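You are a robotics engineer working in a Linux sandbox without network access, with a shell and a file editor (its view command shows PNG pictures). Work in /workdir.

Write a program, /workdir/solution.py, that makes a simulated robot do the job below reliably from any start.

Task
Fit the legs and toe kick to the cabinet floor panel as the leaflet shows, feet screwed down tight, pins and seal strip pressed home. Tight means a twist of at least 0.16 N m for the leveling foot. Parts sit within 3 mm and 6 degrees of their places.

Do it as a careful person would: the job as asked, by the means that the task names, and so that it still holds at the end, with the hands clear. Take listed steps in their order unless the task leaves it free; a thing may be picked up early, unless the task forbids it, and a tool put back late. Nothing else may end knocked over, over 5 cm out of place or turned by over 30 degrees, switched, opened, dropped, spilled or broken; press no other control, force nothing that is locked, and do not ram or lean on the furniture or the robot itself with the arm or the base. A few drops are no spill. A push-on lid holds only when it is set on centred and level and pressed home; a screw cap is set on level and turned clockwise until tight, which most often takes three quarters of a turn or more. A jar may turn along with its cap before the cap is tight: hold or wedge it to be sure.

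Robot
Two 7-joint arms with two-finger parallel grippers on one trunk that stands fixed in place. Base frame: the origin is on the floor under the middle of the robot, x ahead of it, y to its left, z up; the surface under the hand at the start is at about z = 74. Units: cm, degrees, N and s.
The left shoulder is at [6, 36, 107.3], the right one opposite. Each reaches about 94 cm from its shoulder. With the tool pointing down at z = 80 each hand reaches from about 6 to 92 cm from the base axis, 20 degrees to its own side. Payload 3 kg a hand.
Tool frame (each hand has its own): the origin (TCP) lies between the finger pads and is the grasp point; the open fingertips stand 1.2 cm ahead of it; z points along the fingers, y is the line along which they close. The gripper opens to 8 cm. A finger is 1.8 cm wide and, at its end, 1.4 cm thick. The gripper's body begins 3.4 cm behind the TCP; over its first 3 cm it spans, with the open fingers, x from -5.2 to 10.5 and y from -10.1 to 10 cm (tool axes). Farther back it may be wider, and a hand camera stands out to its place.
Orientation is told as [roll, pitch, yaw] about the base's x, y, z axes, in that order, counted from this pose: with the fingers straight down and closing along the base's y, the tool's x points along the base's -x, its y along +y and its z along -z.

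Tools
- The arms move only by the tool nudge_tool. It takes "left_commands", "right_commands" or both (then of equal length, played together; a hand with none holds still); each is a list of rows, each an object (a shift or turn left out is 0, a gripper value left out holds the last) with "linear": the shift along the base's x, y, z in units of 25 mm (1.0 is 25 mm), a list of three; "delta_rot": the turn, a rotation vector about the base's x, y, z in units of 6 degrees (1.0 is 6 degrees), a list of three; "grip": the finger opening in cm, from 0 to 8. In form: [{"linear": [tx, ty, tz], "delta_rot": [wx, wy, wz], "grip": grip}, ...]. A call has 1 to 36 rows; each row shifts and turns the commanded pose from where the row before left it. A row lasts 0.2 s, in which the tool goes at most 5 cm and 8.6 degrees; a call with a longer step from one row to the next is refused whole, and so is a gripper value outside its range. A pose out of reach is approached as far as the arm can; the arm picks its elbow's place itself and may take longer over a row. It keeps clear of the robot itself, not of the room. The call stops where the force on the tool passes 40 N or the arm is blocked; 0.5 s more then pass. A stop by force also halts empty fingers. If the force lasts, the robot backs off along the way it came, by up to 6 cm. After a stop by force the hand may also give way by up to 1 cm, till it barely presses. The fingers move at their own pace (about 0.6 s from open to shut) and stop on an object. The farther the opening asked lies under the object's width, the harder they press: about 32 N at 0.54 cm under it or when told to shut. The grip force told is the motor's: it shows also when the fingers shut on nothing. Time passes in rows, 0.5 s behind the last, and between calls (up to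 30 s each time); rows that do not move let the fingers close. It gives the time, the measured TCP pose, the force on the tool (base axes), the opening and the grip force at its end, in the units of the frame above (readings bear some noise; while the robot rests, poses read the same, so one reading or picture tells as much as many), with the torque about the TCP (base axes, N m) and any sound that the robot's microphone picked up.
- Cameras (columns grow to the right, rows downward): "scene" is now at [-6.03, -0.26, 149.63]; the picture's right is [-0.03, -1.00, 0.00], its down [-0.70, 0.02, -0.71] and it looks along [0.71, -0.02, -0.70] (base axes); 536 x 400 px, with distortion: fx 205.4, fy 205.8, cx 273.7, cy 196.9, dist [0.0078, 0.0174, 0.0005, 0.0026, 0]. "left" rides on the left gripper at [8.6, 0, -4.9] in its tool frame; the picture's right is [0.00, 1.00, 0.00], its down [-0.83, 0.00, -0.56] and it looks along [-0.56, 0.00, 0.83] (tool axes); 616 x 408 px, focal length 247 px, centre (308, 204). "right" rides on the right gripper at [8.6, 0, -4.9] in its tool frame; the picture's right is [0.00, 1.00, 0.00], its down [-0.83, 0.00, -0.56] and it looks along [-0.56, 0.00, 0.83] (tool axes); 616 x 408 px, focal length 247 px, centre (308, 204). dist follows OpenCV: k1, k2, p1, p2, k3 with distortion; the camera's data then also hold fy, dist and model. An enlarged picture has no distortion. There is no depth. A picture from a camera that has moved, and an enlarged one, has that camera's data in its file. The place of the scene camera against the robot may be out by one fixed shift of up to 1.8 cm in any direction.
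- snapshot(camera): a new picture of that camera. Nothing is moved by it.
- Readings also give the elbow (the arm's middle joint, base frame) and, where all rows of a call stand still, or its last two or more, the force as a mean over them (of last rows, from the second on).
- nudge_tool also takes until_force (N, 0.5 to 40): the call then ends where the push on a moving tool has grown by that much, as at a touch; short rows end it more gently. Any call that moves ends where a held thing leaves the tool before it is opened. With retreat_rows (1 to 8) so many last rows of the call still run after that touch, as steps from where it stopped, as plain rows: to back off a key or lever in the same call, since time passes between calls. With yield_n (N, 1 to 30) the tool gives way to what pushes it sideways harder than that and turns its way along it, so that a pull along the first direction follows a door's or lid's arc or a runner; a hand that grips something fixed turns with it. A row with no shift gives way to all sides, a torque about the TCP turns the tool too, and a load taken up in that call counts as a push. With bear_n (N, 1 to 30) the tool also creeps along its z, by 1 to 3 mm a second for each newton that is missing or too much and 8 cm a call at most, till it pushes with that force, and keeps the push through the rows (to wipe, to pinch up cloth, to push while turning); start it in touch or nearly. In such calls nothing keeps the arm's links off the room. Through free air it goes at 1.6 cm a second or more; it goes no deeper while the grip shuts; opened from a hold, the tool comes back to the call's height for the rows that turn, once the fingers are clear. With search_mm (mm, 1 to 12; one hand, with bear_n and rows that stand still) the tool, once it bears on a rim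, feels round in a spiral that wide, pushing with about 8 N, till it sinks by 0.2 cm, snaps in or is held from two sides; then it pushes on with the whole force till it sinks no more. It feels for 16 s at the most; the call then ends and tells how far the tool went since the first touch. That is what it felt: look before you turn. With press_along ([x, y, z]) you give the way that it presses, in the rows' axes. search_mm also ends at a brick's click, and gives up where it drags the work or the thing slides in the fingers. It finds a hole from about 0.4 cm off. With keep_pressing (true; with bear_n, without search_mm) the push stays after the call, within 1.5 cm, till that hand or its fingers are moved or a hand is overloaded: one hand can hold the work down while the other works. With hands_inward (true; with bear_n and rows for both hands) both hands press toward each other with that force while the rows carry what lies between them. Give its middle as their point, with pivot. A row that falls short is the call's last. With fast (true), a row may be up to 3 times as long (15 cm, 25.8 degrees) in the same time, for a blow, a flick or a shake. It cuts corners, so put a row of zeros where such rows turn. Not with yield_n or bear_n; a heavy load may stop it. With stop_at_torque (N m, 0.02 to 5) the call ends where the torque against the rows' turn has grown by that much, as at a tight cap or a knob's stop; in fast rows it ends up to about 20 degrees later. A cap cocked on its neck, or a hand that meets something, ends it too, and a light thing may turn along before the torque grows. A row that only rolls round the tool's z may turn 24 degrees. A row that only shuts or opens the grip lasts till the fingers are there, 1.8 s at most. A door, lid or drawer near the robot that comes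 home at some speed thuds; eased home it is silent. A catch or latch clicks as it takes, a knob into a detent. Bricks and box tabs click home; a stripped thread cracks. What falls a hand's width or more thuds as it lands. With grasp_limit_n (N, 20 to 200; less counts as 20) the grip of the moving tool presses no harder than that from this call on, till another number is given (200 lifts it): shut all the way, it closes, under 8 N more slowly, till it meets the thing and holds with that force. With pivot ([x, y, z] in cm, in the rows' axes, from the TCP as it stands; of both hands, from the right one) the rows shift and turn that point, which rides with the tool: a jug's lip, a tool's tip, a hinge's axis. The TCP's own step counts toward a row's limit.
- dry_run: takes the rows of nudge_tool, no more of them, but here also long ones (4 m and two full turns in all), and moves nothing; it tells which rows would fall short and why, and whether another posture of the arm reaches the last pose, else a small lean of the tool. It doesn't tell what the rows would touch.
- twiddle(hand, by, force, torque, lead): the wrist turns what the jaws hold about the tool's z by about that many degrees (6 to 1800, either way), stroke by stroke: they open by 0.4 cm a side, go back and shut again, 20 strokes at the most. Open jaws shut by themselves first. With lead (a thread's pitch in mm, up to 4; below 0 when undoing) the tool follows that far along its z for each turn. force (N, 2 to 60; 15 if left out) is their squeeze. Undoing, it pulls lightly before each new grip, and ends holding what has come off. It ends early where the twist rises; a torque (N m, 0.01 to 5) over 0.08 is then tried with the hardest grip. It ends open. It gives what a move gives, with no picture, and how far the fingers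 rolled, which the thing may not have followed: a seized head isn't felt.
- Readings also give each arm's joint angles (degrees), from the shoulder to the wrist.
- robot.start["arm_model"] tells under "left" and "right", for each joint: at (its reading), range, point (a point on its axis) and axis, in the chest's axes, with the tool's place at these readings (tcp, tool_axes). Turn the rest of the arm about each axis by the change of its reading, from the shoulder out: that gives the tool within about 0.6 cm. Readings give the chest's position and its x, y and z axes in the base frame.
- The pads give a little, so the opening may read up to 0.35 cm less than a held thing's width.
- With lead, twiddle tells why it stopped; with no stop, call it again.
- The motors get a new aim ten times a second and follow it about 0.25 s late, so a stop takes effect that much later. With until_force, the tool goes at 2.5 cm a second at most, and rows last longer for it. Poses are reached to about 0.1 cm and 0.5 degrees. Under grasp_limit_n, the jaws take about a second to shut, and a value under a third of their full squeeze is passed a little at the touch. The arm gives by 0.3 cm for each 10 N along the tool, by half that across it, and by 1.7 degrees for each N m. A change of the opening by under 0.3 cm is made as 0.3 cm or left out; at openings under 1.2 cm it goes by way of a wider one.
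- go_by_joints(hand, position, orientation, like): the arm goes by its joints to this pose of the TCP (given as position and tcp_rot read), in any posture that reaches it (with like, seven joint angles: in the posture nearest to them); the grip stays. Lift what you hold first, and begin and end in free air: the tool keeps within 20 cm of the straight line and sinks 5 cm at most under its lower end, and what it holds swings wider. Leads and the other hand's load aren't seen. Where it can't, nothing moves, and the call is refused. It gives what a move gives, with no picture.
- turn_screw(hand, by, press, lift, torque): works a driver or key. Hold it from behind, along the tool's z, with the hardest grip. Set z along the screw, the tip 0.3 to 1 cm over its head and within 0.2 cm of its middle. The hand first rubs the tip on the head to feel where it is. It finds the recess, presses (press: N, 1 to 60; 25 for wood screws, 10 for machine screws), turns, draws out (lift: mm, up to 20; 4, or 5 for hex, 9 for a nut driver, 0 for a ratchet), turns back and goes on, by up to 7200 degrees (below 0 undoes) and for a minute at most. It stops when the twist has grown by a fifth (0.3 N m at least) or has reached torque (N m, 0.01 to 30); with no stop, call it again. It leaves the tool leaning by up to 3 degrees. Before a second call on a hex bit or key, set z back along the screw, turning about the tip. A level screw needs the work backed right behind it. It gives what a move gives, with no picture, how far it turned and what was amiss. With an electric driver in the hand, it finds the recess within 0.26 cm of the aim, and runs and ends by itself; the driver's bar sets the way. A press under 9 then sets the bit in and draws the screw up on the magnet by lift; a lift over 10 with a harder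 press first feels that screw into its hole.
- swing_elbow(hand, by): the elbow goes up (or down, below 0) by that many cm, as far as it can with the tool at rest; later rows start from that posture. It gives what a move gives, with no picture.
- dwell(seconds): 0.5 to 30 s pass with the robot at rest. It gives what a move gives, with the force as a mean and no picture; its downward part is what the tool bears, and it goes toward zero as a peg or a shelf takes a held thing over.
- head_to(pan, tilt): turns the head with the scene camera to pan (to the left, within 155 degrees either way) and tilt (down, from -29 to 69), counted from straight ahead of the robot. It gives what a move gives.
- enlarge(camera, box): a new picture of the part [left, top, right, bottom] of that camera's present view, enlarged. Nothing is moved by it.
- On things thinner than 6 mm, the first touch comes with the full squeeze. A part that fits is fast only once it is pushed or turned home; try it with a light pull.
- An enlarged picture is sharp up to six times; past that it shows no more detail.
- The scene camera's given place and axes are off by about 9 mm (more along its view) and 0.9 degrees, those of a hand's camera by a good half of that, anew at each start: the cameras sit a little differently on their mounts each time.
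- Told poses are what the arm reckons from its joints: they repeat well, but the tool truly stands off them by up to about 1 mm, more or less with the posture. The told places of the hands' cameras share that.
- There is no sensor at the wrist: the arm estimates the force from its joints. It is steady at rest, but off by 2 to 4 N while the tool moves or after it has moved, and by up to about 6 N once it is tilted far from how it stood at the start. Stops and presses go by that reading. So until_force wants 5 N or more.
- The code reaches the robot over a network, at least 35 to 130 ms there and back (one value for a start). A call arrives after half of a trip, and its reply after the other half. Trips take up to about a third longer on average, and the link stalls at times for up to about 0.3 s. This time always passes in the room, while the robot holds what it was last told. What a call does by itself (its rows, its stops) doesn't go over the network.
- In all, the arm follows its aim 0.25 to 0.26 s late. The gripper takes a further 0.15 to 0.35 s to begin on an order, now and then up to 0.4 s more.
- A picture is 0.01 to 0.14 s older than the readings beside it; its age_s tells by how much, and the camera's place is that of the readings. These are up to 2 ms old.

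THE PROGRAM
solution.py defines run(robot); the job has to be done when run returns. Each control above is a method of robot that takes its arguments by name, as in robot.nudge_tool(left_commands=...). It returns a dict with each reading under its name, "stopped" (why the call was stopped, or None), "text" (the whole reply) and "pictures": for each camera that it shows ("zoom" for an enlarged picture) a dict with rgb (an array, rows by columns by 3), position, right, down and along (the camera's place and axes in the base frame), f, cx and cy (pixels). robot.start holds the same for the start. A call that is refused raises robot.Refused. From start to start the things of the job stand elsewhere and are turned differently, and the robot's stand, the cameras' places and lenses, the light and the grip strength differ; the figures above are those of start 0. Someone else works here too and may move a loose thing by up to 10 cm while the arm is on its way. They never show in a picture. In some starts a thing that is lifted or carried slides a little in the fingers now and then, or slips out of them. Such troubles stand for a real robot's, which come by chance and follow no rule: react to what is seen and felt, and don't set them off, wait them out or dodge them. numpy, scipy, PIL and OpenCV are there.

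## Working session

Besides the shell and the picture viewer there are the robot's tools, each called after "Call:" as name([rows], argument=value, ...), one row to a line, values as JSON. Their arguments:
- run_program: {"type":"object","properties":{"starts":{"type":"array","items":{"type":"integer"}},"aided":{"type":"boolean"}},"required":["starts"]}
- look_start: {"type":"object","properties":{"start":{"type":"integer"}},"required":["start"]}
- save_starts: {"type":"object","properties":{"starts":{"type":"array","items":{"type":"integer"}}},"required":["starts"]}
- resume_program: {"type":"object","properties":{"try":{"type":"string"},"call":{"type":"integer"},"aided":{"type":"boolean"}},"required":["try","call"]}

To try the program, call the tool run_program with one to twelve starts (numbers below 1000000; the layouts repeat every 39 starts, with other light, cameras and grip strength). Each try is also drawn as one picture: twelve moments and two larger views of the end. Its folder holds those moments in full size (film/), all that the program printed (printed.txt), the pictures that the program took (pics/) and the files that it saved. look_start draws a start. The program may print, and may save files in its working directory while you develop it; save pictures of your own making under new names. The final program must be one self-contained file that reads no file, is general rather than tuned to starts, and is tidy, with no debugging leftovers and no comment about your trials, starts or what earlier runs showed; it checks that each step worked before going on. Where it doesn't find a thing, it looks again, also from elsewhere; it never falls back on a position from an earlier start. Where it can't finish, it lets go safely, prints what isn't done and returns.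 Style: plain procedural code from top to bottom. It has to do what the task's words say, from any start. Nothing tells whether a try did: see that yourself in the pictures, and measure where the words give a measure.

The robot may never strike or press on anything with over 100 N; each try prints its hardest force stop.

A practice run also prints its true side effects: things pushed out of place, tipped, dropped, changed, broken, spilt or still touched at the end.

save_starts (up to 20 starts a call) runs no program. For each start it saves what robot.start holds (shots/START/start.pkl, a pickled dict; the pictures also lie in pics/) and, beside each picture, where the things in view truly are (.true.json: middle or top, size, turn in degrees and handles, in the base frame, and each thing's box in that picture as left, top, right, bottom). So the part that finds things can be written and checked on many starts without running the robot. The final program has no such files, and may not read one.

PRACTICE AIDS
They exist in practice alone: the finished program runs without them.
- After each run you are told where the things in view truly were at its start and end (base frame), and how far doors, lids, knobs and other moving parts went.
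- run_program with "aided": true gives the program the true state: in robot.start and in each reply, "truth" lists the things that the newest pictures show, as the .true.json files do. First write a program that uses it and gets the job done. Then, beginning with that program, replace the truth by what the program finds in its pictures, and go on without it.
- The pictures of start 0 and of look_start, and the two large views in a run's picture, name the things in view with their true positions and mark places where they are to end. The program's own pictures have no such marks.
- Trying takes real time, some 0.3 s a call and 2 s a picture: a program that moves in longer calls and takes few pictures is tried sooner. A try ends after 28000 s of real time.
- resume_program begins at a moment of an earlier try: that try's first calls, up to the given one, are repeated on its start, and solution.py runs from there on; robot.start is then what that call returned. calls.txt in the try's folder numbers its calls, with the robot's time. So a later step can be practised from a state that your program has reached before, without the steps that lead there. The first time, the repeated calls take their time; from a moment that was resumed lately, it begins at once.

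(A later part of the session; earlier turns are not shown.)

```bash
cd /workdir && ls && wc -l src/*.py
```

```text
dev
pics
runs
shots
solution.py
src
start0
  196 src/a_geo.py
  199 src/b_vis.py
   72 src/c_search.py
  283 src/d_arm.py
   34 src/dev_hooks.py
  143 src/e_find.py
   85 src/f_plan.py
  539 src/g_steps.py
  101 src/h_main.py
   22 src/x_end.py
   13 src/x_resume.py
   33 src/x_test1.py
   84 src/x_test2.py
   40 src/x_test3.py
 1844 total
```

```bash
cd /workdir && cat src/a_geo.py src/b_vis.py
```

```text
"""Fits sockets, pins, legs, clips, feet, toe kick and seal strip to a cabinet floor panel.

Lengths are in cm, angles in degrees, poses are 4 x 4 matrices in the base frame.
Each part is a small solid model whose outline is fitted to the hand cameras' pictures.
"""
from itertools import product

import cv2
import numpy as np
from scipy.ndimage import gaussian_filter1d, map_coordinates, maximum_filter1d
from scipy.optimize import least_squares
from scipy.spatial import ConvexHull
from scipy.spatial.transform import Rotation
from scipy.special import expit
import pickle, time, os  #DEV

HANDS = ('left', 'right')
TABLE = 74.0
UP = np.array([0.0, 0.0, 1.0])
inv = np.linalg.inv
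norm = np.linalg.norm


# ---------------------------------------------------------------- poses

def shift(x=0.0, y=0.0, z=0.0):
    pose = np.eye(4)
    pose[:3, 3] = x, y, z
    return pose


def turn(x=0.0, y=0.0, z=0.0):
    """The pose for a rotation vector."""
    pose = np.eye(4)
    pose[:3, :3] = Rotation.from_rotvec([x, y, z], degrees=True).as_matrix()
    return pose


def rotation_of(pose):
    return Rotation.from_matrix(pose[:3, :3]).as_rotvec(degrees=True)


def apply(pose, points):
    return np.asarray(points, float) @ pose[:3, :3].T + pose[:3, 3]


def wrap(angle, period=360.0):
    return (angle + period / 2) % period - period / 2


def heading(vector):
    return np.degrees(np.arctan2(vector[1], vector[0]))


def lean_of(pose):
    return np.degrees(np.arccos(np.clip(pose[2, 2], -1, 1)))


def level_pose(pose):
    return shift(*pose[:3, 3]) @ turn(z=heading(pose[:3, 0]))


def unit(vectors):
    return vectors / (norm(vectors, axis=-1, keepdims=True) + 1e-12)


# ---------------------------------------------------------------- models of the parts

def circle(radius, x=0.0, y=0.0, start=0.0, end=360.0, count=32):
    a = np.radians(np.linspace(start, end, count, endpoint=end - start < 360))
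    return np.c_[x + radius * np.cos(a), y + radius * np.sin(a)]


def rectangle(x0, x1, y0, y1):
    return np.array([[x0, y0], [x1, y0], [x1, y1], [x0, y1]], float)


def planes_of(points):
    return np.unique(ConvexHull(points).equations.round(6), axis=0)


def along_sides(outline, spacing):
    """Points along a polygon, with the side's direction and the length that each stands for."""
    rows = []
    for a, b in zip(outline, np.roll(outline, -1, 0)):
        count = max(1, round(norm(b - a) / spacing))
        rows += [[*(a + (b - a) * (k + 0.5) / count), *unit(b - a), norm(b - a) / count] for k in range(count)]
    return np.array(rows)


def prism(outline, low, high, spacing, pose=np.eye(4)):
    """Corners and edges of a prism.

    Each edge row holds a point, its tangent, the normals of the two faces that meet there,
    the length it stands for, and 1 where the edge is sharp (0 on a curved wall).
    """
    edges = [[x, y, z, tx, ty, 0, ty, -tx, 0, 0, 0, facing, length, 1]
             for x, y, tx, ty, length in along_sides(outline, spacing) for z, facing in ((low, -1), (high, 1))]
    sides = unit(np.roll(outline, -1, 0) - outline)
    count = max(1, round((high - low) / spacing))
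    for p, a, b in zip(outline, np.roll(sides, 1, 0), sides):
        for z in low + (high - low) * (np.arange(count) + 0.5) / count:
            edges.append([*p, z, 0, 0, 1, a[1], -a[0], 0, b[1], -b[0], 0, (high - low) / count, a @ b < 0.7])
    edges = np.array(edges, float)
    edges[:, :12] = edges[:, :12] @ np.kron(np.eye(4), pose[:3, :3].T)
    return apply(pose, [[*p, z] for p in outline for z in (low, high)]), edges


def build(colour, prisms, rims=(), spacing=0.25):
    """A model made of prisms (outline, bottom, top, turn) and rims on level faces (outline, height, facing, weight)."""
    pieces, edges = zip(*(prism(*numbers[:3], spacing, *numbers[3:]) for numbers in prisms))
    edges = list(np.vstack(edges))
    for outline, z, facing, weight in rims:
        for x, y, tx, ty, length in along_sides(outline, spacing):
            edges.append([x, y, z, tx, ty, 0, 0, 0, facing, 0, 0, facing, length * weight, 1])
    edges, corners = np.array(edges, float), np.vstack(pieces)
    skin = edges[np.unique((edges[:, :3] / 0.45).round(), axis=0, return_index=True)[1], :3]
    middle = (corners.min(0) + corners.max(0)) / 2
    return dict(colour=colour, edges=edges, pieces=list(pieces), solids=[planes_of(p) for p in pieces], skin=skin,
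                corners=corners, middle=middle, radius=norm(corners - middle, axis=1).max())


BIG_HOLES = [(x, y) for x in (-9.7, 7.3) for y in (11.2, -11.2)]
TAB = 3.6
SMALL_HOLES = [(x, y - TAB * np.sign(y)) for x, y in BIG_HOLES]
FLANGE = np.vstack([circle(1.3, -1.08, 1.08, 90, 180, 6), circle(1.3, -1.08, -1.08, 180, 270, 6),
                    [[1.7, -2.38], [2.2, -2.25]], circle(1.0, 3.68, -0.5, -63, 0, 5),
                    circle(1.0, 3.68, 0.5, 0, 63, 5), [[2.2, 2.25], [1.7, 2.38]]])
TONGUE = np.array([[-1, 0], [1, 0], [1, 3.05], [0.72, 3.4], [-0.72, 3.4], [-1, 3.05]])

MODELS = {
    'panel': build('white', [(rectangle(-14, 14, -15.25, 15.25), -1.8, 0)],
                   [(circle(0.75, *p), 0, 1, 4) for p in BIG_HOLES]
                   + [(circle(0.41, *p, count=16), 0, 1, 4) for p in SMALL_HOLES]
                   + [(np.array([[12.8, -15.0], [12.8, 15.0]]), 0, 1, 0.5)], 0.8),
    'socket': build('black', [(circle(0.73, count=20), -1.1, 0), (FLANGE, 0, 0.5), (circle(2.095), 0.5, 2.2)],
                    [(rectangle(-1.225, 1.225, -1.225, 1.225), 2.2, 1, 1.5), (circle(0.42, TAB, count=16), 0.5, 1, 2),
                     (circle(0.42, TAB, count=16), 0, -1, 2)]),
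    'pin': build('red', [(circle(0.375, count=20), -1.78, 0), (circle(0.725), 0, 1.17)], spacing=0.15),
    'leg': build('black', [(rectangle(-1.16, 1.16, -1.16, 1.16), 0.05, 1.8), (circle(1.6), 1.8, 7.17)],
                 [(circle(1.05), 7.2, 1, 1.5)], 0.2),
    'clip': build('yellow', [(circle(2.15), 0, 1.2), (rectangle(1.9, 3.0, -1, 1), 0, 1.2),
                             (TONGUE, 3.0, 3.3, turn(y=90) @ turn(z=90))],
                  [(circle(1.65), 1.2, 1, 1), (circle(1.65), 0, -1, 1)]),
    'foot': build('grey', [(circle(1.0, count=24), -2.0, 0), (circle(2.315), 0, 1.4)]),
    'board': build('wood', [(rectangle(-0.8, 0.8, -15.25, 15.25), 0, 8.3)]
                   + [(rectangle(-1.6, -0.8, y - 1.5, y + 1.5), 3.55, 4.95) for y in (11.2, -11.2)], spacing=0.5),
    'seal': build('rubber', [(rectangle(-1.05, 1.05, -15.25, 15.25), 0, 1.2)],
                  [(rectangle(-0.82, 0.82, -15.1, 15.1), 0, -1, 0.5)], 0.5),
    'socket tray': build('wood', [(rectangle(-10.5, 10.5, -10.75, 10.75), 0, 2.6)], spacing=0.8),
    'foot tray': build('wood', [(rectangle(-7.25, 7.25, -6.7, 6.7), 0, 2.6)], spacing=0.8),
    'rest': build('wood', [(rectangle(-2.7, 2.7, -11, 11), 0, 0.6)]
                  + [(rectangle(x, x + 0.7, y - 1.3, y + 1.3), 0.6, 1.9) for x in (-1.6, 0.9) for y in (-7.2, 7.2)]),
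    'leaflet': build('white', [(np.array([[0, 0], [19.2, 0], [14.85, 25.7]]), -21, 21)], spacing=0.8),
}

# Only their ends tell where the long parts lie lengthwise, so the edges there count fourfold.
LONG = ('board', 'seal')
for name in LONG:
    MODELS[name]['edges'] = np.repeat(MODELS[name]['edges'], 1 + 3 * (abs(MODELS[name]['edges'][:, 1]) > 15.2), 0)

# The turn about its own axis after which a part looks the same (0: it is round).
SYMMETRY = dict(panel=360, socket=360, pin=0, leg=90, clip=360, foot=0, board=360, seal=180)

# The directions, in a part's own frame, that can point down when it lies at rest; upright comes first.
DOWNS = {
    'panel': [(0, 0, -1)],
    'socket': [(0, 0, -1), (0.27, 0, -0.96), (0, 0.55, -0.84), (0, -0.55, -0.84), (-0.55, 0, -0.84),
               (0, 0.98, 0.19), (0, -0.98, 0.19), (-0.98, 0, 0.19), (0, 0, 1)],
    'pin': [(0, 0, -1), (1, 0, 0), (0, 0, 1)],
    'leg': [(0, 0, -1), (1, 0, 0), (0, 0, 1)],
    'clip': [(0, 0, -1), (1, 0, 0), (0.35, 0.94, 0), (0.35, -0.94, 0), (-0.39, 0, 0.92)],
    'foot': [(0, 0, -1), (0.82, 0, -0.57), (1, 0, 0), (0, 0, 1)],
    'board': [(0, 0, -1), (1, 0, 0), (-0.98, 0, -0.2)],
    'seal': [(0, 0, -1), (1, 0, 0), (0, 0, 1)],
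}

# Those of them in which it can be set down.
STEADY = dict(socket=[(0, 0, -1), (0, 0.98, 0.19), (0, -0.98, 0.19), (-0.98, 0, 0.19)], pin=[(1, 0, 0)],
              leg=[(0, 0, -1), (1, 0, 0)], clip=[(0, 0, -1), (1, 0, 0)], foot=[(0.82, 0, -0.57), (1, 0, 0)],
              board=[(0, 0, -1)], seal=[(0, 0, -1)])


def resting(kind, down):
    """The pose of a part that rests on the plane z = 0 with its middle over the origin."""
    down = unit(np.array(down, float))
    axis = np.cross(down, -UP)
    pose = turn(*(unit(axis) if norm(axis) > 1e-6 else np.eye(3)[0]) * np.degrees(np.arccos(-down[2])))
    x, y, _ = apply(pose, MODELS[kind]['middle'])
    return shift(-x, -y, -apply(pose, MODELS[kind]['corners'])[:, 2].min()) @ pose


def yaws_of(kind, pose, step):
    """The turns about the vertical that give a part in this pose a different look."""
    period = SYMMETRY[kind] if abs(pose[2, 2]) > 0.99 else 360
    return np.arange(0, max(period, 1), step)


# ---------------------------------------------------------------- pictures

def make_view(picture, camera, cast, fingers):
    """A picture with its camera's pose, its colours relative to white, and the fingers that hide things in it."""
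    rgb = (picture['rgb'] / cast).astype(np.float32)
    soft = cv2.GaussianBlur(rgb, (0, 0), 0.7)
    white = np.clip(np.percentile(soft.mean(2), 95), 0.9, 1.5)
    total = soft.sum(2) + 0.12 * white
    return dict(rgb=rgb / white, light=soft.mean(2) / white, red=(soft[..., 0] - soft[..., 1]) / total,
                yellow=(soft[..., 1] - soft[..., 2]) / total, camera=camera, f=picture['f'],
                centre=np.array([picture['cx'], picture['cy']]) - 0.5, fingers=fingers,
                blockers=[planes_of(corners) for corners in fingers], cache={})


def project(view, points):
    d = (points - view['camera'][:3, 3]) @ view['camera'][:3, :3]
    return view['centre'] + view['f'] * d[..., :2] / np.maximum(d[..., 2:], 0.5)


def onto_plane(view, pixels, z):
    rays = np.c_[(pixels - view['centre']) / view['f'], np.ones(len(pixels))] @ view['camera'][:3, :3].T
    return view['camera'][:3, 3] + rays * (z - view['camera'][2, 3]) / np.minimum(rays[:, 2:], -1e-3)


def in_picture(view, pixels, border=3):
    height, width = view['light'].shape
    return ((pixels > border) & (pixels < [width - 1 - border, height - 1 - border])).all(-1)


def sample(image, pixels):
    return map_coordinates(image, [pixels[..., 1], pixels[..., 0]], order=1, mode='nearest')


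def colour_map(view, colour):
    """How well each pixel agrees with a colour, from 0 to 1."""
    if colour not in view['cache']:
        light, red, yellow = view['light'], view['red'], view['yellow']
        plain = expit((0.045 - abs(red)) / 0.008) * expit((0.055 - abs(yellow)) / 0.01)
        view['cache'][colour] = {
            'black': lambda: plain * expit((0.5 - light) / 0.04),
            'rubber': lambda: plain * expit((0.8 - light) / 0.05),
            'grey': lambda: plain * expit((light - 0.2) / 0.03) * expit((0.9 - light) / 0.04),
            'white': lambda: plain * expit((light - 0.45) / 0.05),
            'red': lambda: expit((red - 0.17) / 0.025),
            'yellow': lambda: expit((yellow - 0.19) / 0.02) * expit((0.22 - red) / 0.02),
            'wood': lambda: expit((red - 0.025) / 0.008) * expit((yellow - 0.03) / 0.01),
        }[colour]()
    return view['cache'][colour]


def hidden(points, eye, solids):
    """Which points lie in or behind one of the convex solids, seen from the eye."""
    result = np.zeros(len(points), bool)
    for planes in solids:
        height = points @ planes[:, :3].T + planes[:, 3] + 0.02
        rate = (eye - points) @ planes[:, :3].T
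        crossing = -height / np.where(abs(rate) < 1e-9, 1e-9, rate)
        enter = np.where(rate < 0, crossing, 0).max(1)
        leave = np.where(rate >= 0, crossing, 1).min(1)
        result |= np.maximum(enter, 0) < np.minimum(leave, 1)
    return result


def placed_solids(solids, pose):
    return [planes @ inv(pose) for planes in solids]


def in_the_way(model, pose, eye, blockers):
    """The solids of those blockers (middle, radius, solids) that lie near the line of sight to a model."""
    sight = apply(pose, model['middle']) - eye
    return [planes for middle, radius, solids in blockers for planes in solids
            if norm(eye + sight * np.clip((middle - eye) @ sight / (sight @ sight), 0, 1) - middle)
            < radius + model['radius']]


def contour(model, pose, view, blockers=()):
    """The model's edges that show in a view: points, pixels, normals, weights, and which are its outline."""
    edges = model['edges']
    eye = apply(inv(pose), view['camera'][:3, 3])
    sight = unit(eye - edges[:, :3])
    first, second = (sight * edges[:, 6:9]).sum(1), (sight * edges[:, 9:12]).sum(1)
    rim = (first > 0) != (second > 0)
    keep = np.flatnonzero(rim | ((np.minimum(first, second) > 0.2) & (edges[:, 13] > 0)))
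    keep = keep[~hidden(edges[keep, :3], eye, model['solids'])]
    edges, rim = edges[keep], rim[keep]
    points = apply(pose, edges[:, :3])
    pixels = project(view, points)
    tangent = (project(view, apply(pose, edges[:, :3] + 0.01 * edges[:, 3:6])) - pixels) / 0.01
    outward = project(view, apply(pose, edges[:, :3] + 0.01 * (edges[:, 6:9] + edges[:, 9:12]))) - pixels
    normal = unit(tangent[:, ::-1] * [1, -1])
    normal *= np.where((normal * outward).sum(1) < 0, -1, 1)[:, None]
    weight = np.minimum(norm(tangent, axis=1) * edges[:, 12] / 4, 1.0)
    keep = in_picture(view, pixels) & ((points - view['camera'][:3, 3]) @ view['camera'][:3, 2] > 2)
    keep[keep] = ~hidden(points[keep], view['camera'][:3, 3],
                         view['blockers'] + in_the_way(model, pose, view['camera'][:3, 3], blockers))
    return points[keep], pixels[keep], normal[keep], weight[keep], rim[keep]


# In pixels: the spacing of samples across an edge, an edge's scatter, and how far a whole outline may be swollen.
STEP, EDGE_NOISE, SWELL = 0.5, 0.4, 0.3
GAMMA = 2.2


def edge_profiles(view, colour, pixels, normal, rim, span):
    """Edge strength (0 to 1) at peaks along each normal, and each peak's exact offset in pixels."""
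    offsets = STEP * np.arange(-span - 6, span + 7)
    lines = pixels[:, None] + offsets[:, None] * normal[:, None]
    across = normal[:, None, ::-1] * [1, -1]
    values = np.stack([sum(sample(view['rgb'][..., c], lines + k * across) for k in (-1.2, 0, 1.2)) / 3
                       for c in range(3)], -1)
    slope = norm(gaussian_filter1d(values ** GAMMA, 1.5, axis=1, order=1), axis=2) / STEP / np.sqrt(3)
    shade = gaussian_filter1d((values ** GAMMA).mean(2), 1.5, axis=1) ** (1 / GAMMA) + 0.01
    level = (0.006 + 0.022 * shade) * GAMMA * shade ** (GAMMA - 1)
    a, b, c = slope[:, 5:-7], slope[:, 6:-6], slope[:, 7:-5]
    strength = ((b >= a) & (b > c)) * b ** 2 / (b ** 2 + level[:, 6:-6] ** 2)
    inside = sample(colour_map(view, colour), lines[:, 2:-10])
    strength *= np.where(rim[:, None], 0.25 + 0.75 * inside, 1.0)
    return strength, offsets[6:-6] + STEP * np.clip(0.5 * (a - c) / np.minimum(a - 2 * b + c, -1e-9), -0.5, 0.5)


def about(pivot, twist):
    """The motion for a shift and a turn about a point."""
    return shift(*(pivot + twist[:3])) @ turn(*twist[3:]) @ shift(*-pivot)


def measure_edges(group, motion, pivot, views, reach):
    """Edge profiles of the moved group in all views, with how each edge goes in the picture for a further twist."""
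    parts = []
    for (kind, pose, blockers), view in product(group, views):
        points, pixels, normal, weight, rim = contour(MODELS[kind], motion @ pose, view, blockers)
        pull = np.stack([((project(view, points + 0.01 * axis) - pixels) * normal).sum(1) / 0.01
                         for axis in np.eye(3)], 1)
        rates = np.c_[pull, np.radians(np.cross(points - apply(motion, pivot), pull))]
        parts.append((view, MODELS[kind]['colour'], pixels, normal, rim, weight, rates))
    rim, weight, rates = (np.concatenate([part[k] for part in parts]) for k in (4, 5, 6))
    span = int(np.clip(norm(rates * reach, axis=1).max(initial=0) + 3, 3, 40) / STEP)
    strength, offset = map(np.vstack, zip(*(edge_profiles(*part[:5], span) for part in parts)))
    return strength, offset, rates, weight * np.where(rim, 1.0, 0.6), rim, span


SCATTER = np.random.default_rng(0).normal(size=(1200, 6))


def fit_group(group, pivot, views, doubt, axes=np.eye(3)):
    """Fits things (kind, pose, blockers) that move as one to the edges in the views.

    doubt tells how far off they may be: three shifts and three turns about the pivot, along the given axes.
    Gives the motion that puts them right, and the share of their edges that were found.
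    """
    frame = np.kron(np.eye(2), axes) * np.maximum(doubt, 1e-4)
    strength, _, rates, weight, _, span = measure_edges(group, np.eye(4), pivot, views, 2.5 * norm(frame, axis=1))
    if weight.sum() < 4:
        return np.eye(4), 0.0
    rates = rates @ frame / STEP
    rows = np.arange(len(weight))[:, None]
    best = np.zeros(6)
    for scale in (1.0, 0.5, 0.25, 0.1):
        blur = max(1.2, 0.3 * scale * np.median(norm(rates, axis=1)))
        soft = gaussian_filter1d(maximum_filter1d(strength, 2 * int(blur) + 1, axis=1), blur / 2, axis=1)
        trials = np.vstack([best, best + scale * SCATTER])
        cells = np.clip(np.rint(rates @ trials.T).astype(int) + span, 0, 2 * span)
        best = trials[(weight @ soft[rows, cells] / weight.sum() - 0.004 * (trials ** 2).sum(1)).argmax()]
    for width in (1.5, 1.0, 0.7):
        strength, offset, rates, weight, rim, _ = measure_edges(group, about(pivot, frame @ best), pivot, views, 0)
        if weight.sum() < 4:
            return np.eye(4), 0.0
        rates, change = np.c_[rates @ frame, SWELL * rim], np.zeros(7)
        for _ in range(4):
            agree = strength * np.exp(-0.5 * ((offset - (rates @ change)[:, None]) / width) ** 2)
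            rows = np.arange(len(weight)), agree.argmax(1)
            trust = weight * agree[rows] / EDGE_NOISE ** 2
            change = np.linalg.solve(rates.T * trust @ rates + np.eye(7),
                                     rates.T * trust @ offset[rows] - np.r_[best, 0])
        best = best + change[:6]
    return about(pivot, frame @ best), weight @ agree[rows] / weight.sum()


def fit(kind, pose, views, doubt, blockers=(), centre=None):
    """Fits one thing, turning it about a point of its own (its middle if none is given); gives pose and score."""
    pivot = apply(pose, MODELS[kind]['middle'] if centre is None else centre)
    motion, score = fit_group([(kind, pose, blockers)], pivot, views, doubt)
    return motion @ pose, score


def fit_closely(kind, pose, views, doubt, blockers=(), centre=None):
    """Like fit, but also tries the part slid along or spun round, and takes what explains the most edges."""
    first = fit(kind, pose, views, doubt, blockers, centre)
    if kind in LONG:
        changes = [shift(y=slide) for slide in np.arange(-12, 12.1, 0.75) if slide]
        doubt = [0.25, 0.25, 0.05, 0.2, 0.2, 0.3]
    else:
        changes = [turn(z=yaw) for yaw in range(8, SYMMETRY[kind], 8)]
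    fits = [first] + [fit(kind, first[0] @ change, views, doubt, blockers, centre) for change in changes]
    explained = [(score - 0.12) * sum(contour(MODELS[kind], pose, view, blockers)[3].sum() for view in views)
                 for pose, score in fits]
    explained[0] *= 1.03
    return fits[np.argmax(explained)]
```

```bash
cd /workdir && cat src/c_search.py src/d_arm.py
```

```text
def direction_maps(view, colour):
    """For 16 directions, how near each pixel is to an edge that leaves the colour that way."""
    if ('edges', colour) not in view['cache']:
        soft = cv2.GaussianBlur(view['rgb'], (0, 0), 0.9)
        slopes = [cv2.Sobel(soft, cv2.CV_32F, *order) / 8 for order in ((1, 0), (0, 1))]
        level = 0.008 + 0.025 * soft.mean(2)
        covered = np.zeros(level.shape, np.uint8)
        for corners in view['fingers']:
            cv2.fillConvexPoly(covered, cv2.convexHull(project(view, corners).astype(np.int32)), 1)
        covered[[0, -1]] = covered[:, [0, -1]] = 1
        maps = []
        for c, s in circle(1, count=16):
            across, along = [((a * slopes[0] + b * slopes[1]) ** 2).mean(2) for a, b in ((c, s), (-s, c))]
            inside = cv2.warpAffine(colour_map(view, colour), np.array([[1, 0, 2 * c], [0, 1, 2 * s]]),
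                                    level.shape[::-1])
            strength = cv2.dilate((inside * across / (across + 5 * along + level ** 2)).astype(np.float32),
                                  np.ones((3, 3)))
            maps.append(np.where(covered, 0.3, strength))
        view['cache']['edges', colour] = np.array(maps)
    return view['cache']['edges', colour]


def at_pixels(image, pixels, *first):
    height, width = image.shape[-2:]
    pixels = np.rint(pixels).astype(int)
    return image[(*first, pixels[..., 1].clip(0, height - 1), pixels[..., 0].clip(0, width - 1))]


def guesses(kind, views, region, poses, count):
    """Slides the part, in each of the poses, over a region (x0, x1, y0, y1); gives the likeliest places."""
    model = MODELS[kind]
    pitch = np.clip(0.12 * model['radius'], 0.25, 0.45)
    grid = np.mgrid[region[0]:region[1]:pitch, region[2]:region[3]:pitch, 0:1].reshape(3, -1).T
    near = [cv2.dilate(cv2.blur(colour_map(view, model['colour']), (4, 4)),
                       np.ones((25, 25) if kind == 'clip' else (5, 5))) for view in views]
    found, tiles = [], {}
    for pose in poses:
        middle = apply(pose, model['middle'])
        key = tuple(middle.round(1))
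        if key not in tiles:
            votes = 0
            for view, image in zip(views, near):
                pixels = project(view, grid + middle)
                votes += np.where(in_picture(view, pixels), np.where(at_pixels(image, pixels) > 0.5, 1, -1), 0)
            cells = grid[votes > 0]
            tile = (cells[:, :2] // 7) @ [1000, 1]
            tiles[key] = [cells[tile == t] for t in np.unique(tile)]
        for cells in tiles[key]:
            centre, score = cells.mean(0), 0
            for view in views:
                points, _, normal, weight, rim = contour(model, shift(*centre) @ pose, dict(view, blockers=[]))
                total = np.cumsum(weight * rim)
                if len(total) == 0 or total[-1] < 3:
                    score += np.full(len(cells), 0.3)
                    continue
                picks = np.searchsorted(total, total[-1] * (np.arange(40) + 0.5) / 40)
                bins = np.rint(np.arctan2(normal[picks, 1], normal[picks, 0]) * 8 / np.pi).astype(int) % 16
                pixels = project(view, points[picks] + (cells - centre)[:, None])
                score += at_pixels(direction_maps(view, model['colour']), pixels, bins).mean(1)
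            for _ in range(3):
                k = score.argmax()
                found.append((score[k] / len(views), shift(*cells[k]) @ pose))
                score[norm(cells - cells[k], axis=1) < 2] = 0
    chosen = []
    for score, pose in sorted(found, key=lambda f: -f[0]):
        middle = apply(pose, model['middle'])
        rivals = [other for other in chosen if norm(apply(other, model['middle']) - middle) < 2]
        if score > 0.25 and len(chosen) < count and len(rivals) < 6:
            chosen.append(pose)
    return chosen


# ---------------------------------------------------------------- the hands and the room round them

STATE = dict(robot=None, reading=None, things=[], held={}, snaps=0, bias={}, offset={}, mount={}, cast={})
DOWN = np.diag([-1.0, 1.0, -1.0, 1.0])
MOUNT = np.array([[0, -0.8266, -0.5628, 8.6], [1, 0, 0, 0], [0, -0.5628, 0.8266, -4.9], [0, 0, 0, 1]])
SIDE, OTHER = dict(left=1, right=-1), dict(left='right', right='left')


def slab(outline, half_width):
    return np.array([[x, y, z] for x, z in outline for y in (-half_width, half_width)], float)


# The hand's body, camera, rear box and wrist in the tool frame, each a little larger than it is.
HAND_BODY = [slab([(-3.0, -3.2), (3.0, -3.2), (3.2, -10), (-3.2, -10)], 10.6),
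             slab([(8.55, -4.0), (10.8, -6.5), (9.0, -8.2), (2.8, -9), (2.8, -5)], 2.5),
             slab([(-5.4, -4.3), (-2.8, -4.3), (-2.8, -9), (-5.4, -9)], 2.5),
             np.array([[*p, z] for p in circle(6.7, count=8) for z in (-9.5, -28)])]
HAND_PLANES = [planes_of(corners) for corners in HAND_BODY]


def finger_pieces(opening):
    sections = [[(1.2, 0, 1.45), (-1.0, 0, 1.65)], [(-1.0, 0.4, 1.75), (-3.4, 0.3, 2.8)]]
    return [np.array([[x, side * (opening / 2 + y), z] for x in (-0.92, 0.92) for z, *ys in rows for y in ys])
            for side in (-1, 1) for rows in sections]


def hand_shape(opening, load=None):
    """Corners and solids of a hand, with the thing that it holds."""
    pieces = finger_pieces(opening)
    if load:
        pieces += [apply(load['grip'], corners) for corners in MODELS[load['kind']]['pieces']]
    return np.vstack(HAND_BODY + pieces), HAND_PLANES + [planes_of(corners) for corners in pieces]


def things(kind=None, **features):
    return [t for t in STATE['things']
            if kind in (None, t['kind']) and all(t.get(name) == value for name, value in features.items())]


def middle_of(thing):
    return apply(thing['pose'], MODELS[thing['kind']]['middle'])


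def others(*left_out):
    """All things that stand on the bench, but for those named."""
    return [t for t in things() if t['state'] not in ('held', 'lost') and not any(t is u for u in left_out)]


def solids_of(standing):
    return [(middle_of(t), MODELS[t['kind']]['radius'], placed_solids(MODELS[t['kind']]['solids'], t['pose']))
            for t in standing]


def room_of(standing):
    """What a hand can run into: points on these things' edges, and their solids."""
    points = [apply(t['pose'], MODELS[t['kind']]['skin']) for t in standing]
    return np.vstack([np.zeros((0, 3)), *points]), solids_of(standing)


def clearance(pose, shape, room):
    """The gap, up to 2 cm, between a hand at this pose and the room."""
    corners = apply(pose, shape[0])
    low, high = corners.min(0) - 2, corners.max(0) + 2
    gap = min(2.0, corners[:, 2].min() - TABLE)
    points = apply(inv(pose), room[0][((room[0] > low) & (room[0] < high)).all(1)])
    for planes in shape[1] if len(points) else []:
        gap = min(gap, (planes[:, :3] @ points.T + planes[:, 3:]).max(0).min())
    for middle, radius, solids in room[1]:
        near = corners[norm(corners - middle, axis=1) < radius + 2]
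        for planes in solids if len(near) else []:
            gap = min(gap, (planes[:, :3] @ near.T + planes[:, 3:]).max(0).min())
    return gap


def wrist_state(hand, pose):
    """For a tool pose: how much reach is to spare, and the angle of the last joint."""
    x, y, z = apply(inv(pose), [6.0, 36.0 * SIDE[hand], 107.3]) + [0, 0, 20.7]
    return 71.9 - np.hypot(np.hypot(x, y) - 8.8, z), wrap(SIDE[hand] * heading([x, y]) + 45) - 45


def within_reach(hand, pose, spare):
    """The pose, drawn toward the shoulder until the arm has this much reach to spare."""
    while wrist_state(hand, pose)[0] < spare and pose[0, 3] > 40:
        pose = shift(*0.2 * unit(np.r_[[6.0, 36.0 * SIDE[hand]] - pose[:2, 3], 0])) @ pose
    return pose


def strain(hand, pose):
    """How near a tool pose is to the arm's limits: 0 is easy, and more than 9 cannot be done."""
    reach, roll = wrist_state(hand, pose)
    if reach < 0.15 or not -195 < roll < 108 or pose[2, 2] > -0.55:
        return 99.0
    return 0.6 * max(0, 1 - reach / 1.5) + max(0, abs(roll + 45) - 125) / 40


# ---------------------------------------------------------------- moving

def call(name, **arguments):
    reply = getattr(STATE['robot'], name)(**arguments)
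    if 'left_position' in reply:
        STATE['reading'] = reply
    STATE['snaps'] += 'snap' in str(reply.get('heard'))
    dev_call(name, arguments, reply)  #DEV
    return reply


def read(hand, what):
    return np.array(STATE['reading'][f'{hand}_{what}'], float)


def tool(hand):
    pose = shift(*(read(hand, 'position') + STATE['bias'][hand] + STATE['offset'][hand]))
    pose[:3, :3] = Rotation.from_euler('xyz', read(hand, 'tcp_rot'), degrees=True).as_matrix()
    return pose @ DOWN


def posture(position, yaw, tilt=(0, 0, 0)):
    """The pose of a tool that points down, is turned by yaw and then leaned by a rotation vector."""
    return shift(*position) @ turn(*tilt) @ turn(z=yaw) @ DOWN


def numbers_of(hand, pose, roll=None):
    """Position, yaw and lean of a tool pose, with the yaw unwound as the last joint's range demands."""
    tilt = unit(np.cross(-UP, pose[:3, 2])) * (180 - lean_of(pose))
    yaw = heading((turn(*-tilt) @ pose @ DOWN)[:3, 0])
    roll = wrist_state(hand, pose)[1] if roll is None else roll
    about = heading(pose[:2, 3] - [6.0, 36.0 * SIDE[hand]]) + SIDE[hand] * roll
    return np.r_[pose[:3, 3], about + wrap(yaw - about), tilt]


def here(hand):
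    return numbers_of(hand, tool(hand), read(hand, 'joint angles')[6])


def between(start, end, pace):
    """Poses from one set of numbers to another, a row apart, starting and ending gently."""
    change = end - start
    length = max(norm(change[:3]) / pace, (abs(change[3]) + norm(change[4:])) / 8, 0.1)
    ease = [1 / 3, 2 / 3] if length > 2 and pace > 1 else []
    shares = np.cumsum([*ease, *np.ones(int(np.ceil(length - len(ease)))), *ease[::-1]])
    return [posture(n[:3], n[3], n[4:]) for n in start + np.outer(shares / shares[-1], change)]


def rows_for(start, poses):
    return [dict(linear=list((b[:3, 3] - a[:3, 3]) / 2.5), delta_rot=list(rotation_of(b @ inv(a)) / 6))
            for a, b in zip([start, *poses], poses)]


def play(hand, rows, **options):
    """Plays rows for one hand and tells why they were stopped, if they were. A lost load raises."""
    for first in range(0, len(rows), 36):
        stopped = call('nudge_tool', **{f'{hand}_commands': rows[first:first + 36]}, **options)['stopped']
        load = STATE['held'].get(hand)
        if load and ('left the tool' in (stopped or '') or read(hand, 'opening') < load['width'] - 0.6):
            load.update(pose=tool(hand) @ load['grip'], state='lost')
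            del STATE['held'][hand]
            raise RuntimeError(f"the {load['kind']} slipped out of the fingers")
        if stopped:
            return stopped
    return None


def glide(hand, target, pace=3.5, grip=None, **options):
    """Goes straight to a pose; pace is in cm a row."""
    start = here(hand)
    end = numbers_of(hand, target)
    if abs(wrap(end[3] - start[3])) < 15:
        end[3] = start[3] + wrap(end[3] - start[3])
    rows = rows_for(tool(hand), [within_reach(hand, pose, 0) for pose in between(start, end, pace)])
    if grip is not None:
        rows[0]['grip'] = grip
    return play(hand, rows, **options)


def error_of(hand, target):
    now = tool(hand)
    return max(norm(target[:3, 3] - now[:3, 3]), 0.2 * norm(rotation_of(target @ inv(now))))


def step_to(hand, target, pace, **options):
    """A short, exact move. Turns smaller than the play in the joints are left out."""
    now = tool(hand)
    if norm(rotation_of(target @ inv(now))) > 0.6:
        return glide(hand, target, pace, **options)
    count = int(np.ceil(norm(target[:3, 3] - now[:3, 3]) / pace + 1e-6))
    return play(hand, [dict(linear=list((target[:3, 3] - now[:3, 3]) / count / 2.5))] * count, **options)


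def settle(hand, target, within):
    """Corrects what is left between the tool and a pose near it."""
    for _ in range(2):
        if error_of(hand, target) > within:
            step_to(hand, target, 1.0)
    return error_of(hand, target) < max(2 * within, 0.3)


def set_grip(hand, opening):
    play(hand, [dict(grip=float(opening))])
    return float(read(hand, 'opening'))


def travel(hand, target, grip=None):
    """Goes up, across and down to a pose, as low as the things on the bench allow."""
    if wrist_state(hand, target)[0] < -0.1:
        raise RuntimeError(f'the {hand} hand does not reach where it is needed')
    shape = hand_shape(max(read(hand, 'opening'), grip or 0), STATE['held'].get(hand))
    room = room_of(others())
    start, end = here(hand), numbers_of(hand, target)
    level = max(start[2], end[2], 88 if things(state='lost') and hand not in STATE['held'] else 0)
    while True:
        over = [np.r_[n[:2], level, n[3:]] for n in (start, end)]
        if level > 104 or all(clearance(pose, shape, room) > 0.9 for pose in between(*over, 1.2)):
            break
        level += 0.7
    legs = [between(a, b, 3.5) for a, b in zip([start, *over], [*over, end]) if norm(a - b) > 0.01]
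    rows = rows_for(tool(hand), [within_reach(hand, pose, 0) for pose in sum(legs, [])])
    if grip is not None and rows:
        rows[len(legs[0]) if level > start[2] + 0.01 and len(legs) > 1 else 0]['grip'] = grip
    stopped = play(hand, rows)
    if not settle(hand, target, 0.4):
        raise RuntimeError(f'the {hand} hand did not get where it was sent ({stopped})')


def arm_can(hand, targets):
    """Asks the robot whether the arm can go through these poses from where it is."""
    stops = [here(hand), *(numbers_of(hand, target) for target in targets)]
    numbers = np.vstack([np.linspace(a, b, 9)[1:] for a, b in zip(stops, stops[1:])])
    rows = rows_for(tool(hand), [posture(n[:3], n[3], n[4:]) for n in numbers])
    reply = call('dry_run', **{f'{hand}_commands': rows})
    log('dry', reply['text'])  #DEV
    return f'{hand} hand would fall short' not in reply


def rest_pose(hand):
    return posture([48, 38 * SIDE[hand], 103], 0)


def withdraw(hand):
    if error_of(hand, rest_pose(hand)) > 3:
        travel(hand, rest_pose(hand))


# ---------------------------------------------------------------- looking

def camera_of(picture):
    camera = shift(*picture['position'])
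    camera[:3, :3] = Rotation.from_matrix(np.array([picture[k] for k in ('right', 'down', 'along')]).T).as_matrix()
    return camera


def look(hand, points=None):
    """A view from a hand's camera; with points, the part of it round them, enlarged."""
    if points is None:
        picture = call('snapshot', camera=hand)['pictures'][hand]
    else:
        lens = dict(camera=tool(hand) @ MOUNT @ STATE['mount'][hand], f=247.0, centre=np.array([308, 204]))
        pixels = project(lens, points)
        low, high = pixels.min(0) - 14, pixels.max(0) + 14
        half = np.array([308, 204]) * np.clip(((high - low) / [616, 408]).max(), 0.33, 0.99)
        centre = np.clip((low + high) / 2, half, [616, 408] - half)
        picture = call('enlarge', camera=hand, box=[int(v) for v in (*centre - half, *centre + half)])
        picture = picture['pictures']['zoom']
    told = camera_of(picture)
    if hand not in STATE['cast']:
        colours = cv2.blur(picture['rgb'], (5, 5)).reshape(-1, 3).astype(float)
        STATE['cast'][hand] = np.median(colours[colours[:, 2] >= np.percentile(colours[:, 2], 88)], 0)
    pose = shift(*STATE['offset'][hand]) @ told @ inv(MOUNT)
    fingers = [apply(pose, corners) for corners in finger_pieces(read(hand, 'opening'))]
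    view = make_view(picture, pose @ MOUNT @ STATE['mount'][hand], STATE['cast'][hand], fingers)
    view.update(tool=pose, told=told)
    view['blockers'] += placed_solids(hand_shape(read(OTHER[hand], 'opening'))[1], tool(OTHER[hand]))
    for holder, part in STATE['held'].items():
        part['pose'] = tool(holder) @ part['grip']
    dev_view(hand, picture, view)  #DEV
    return view


def viewpoint(hand, point, yaw, pitch, distance):
    """A tool pose from which the camera looks at a point, drawn back as far as the arm's reach demands."""
    pose = posture([0, 0, 0], yaw) @ turn(y=pitch)
    return within_reach(hand, shift(*(point - apply(pose @ MOUNT, [0, 0, distance]))) @ pose, 1.5)
```

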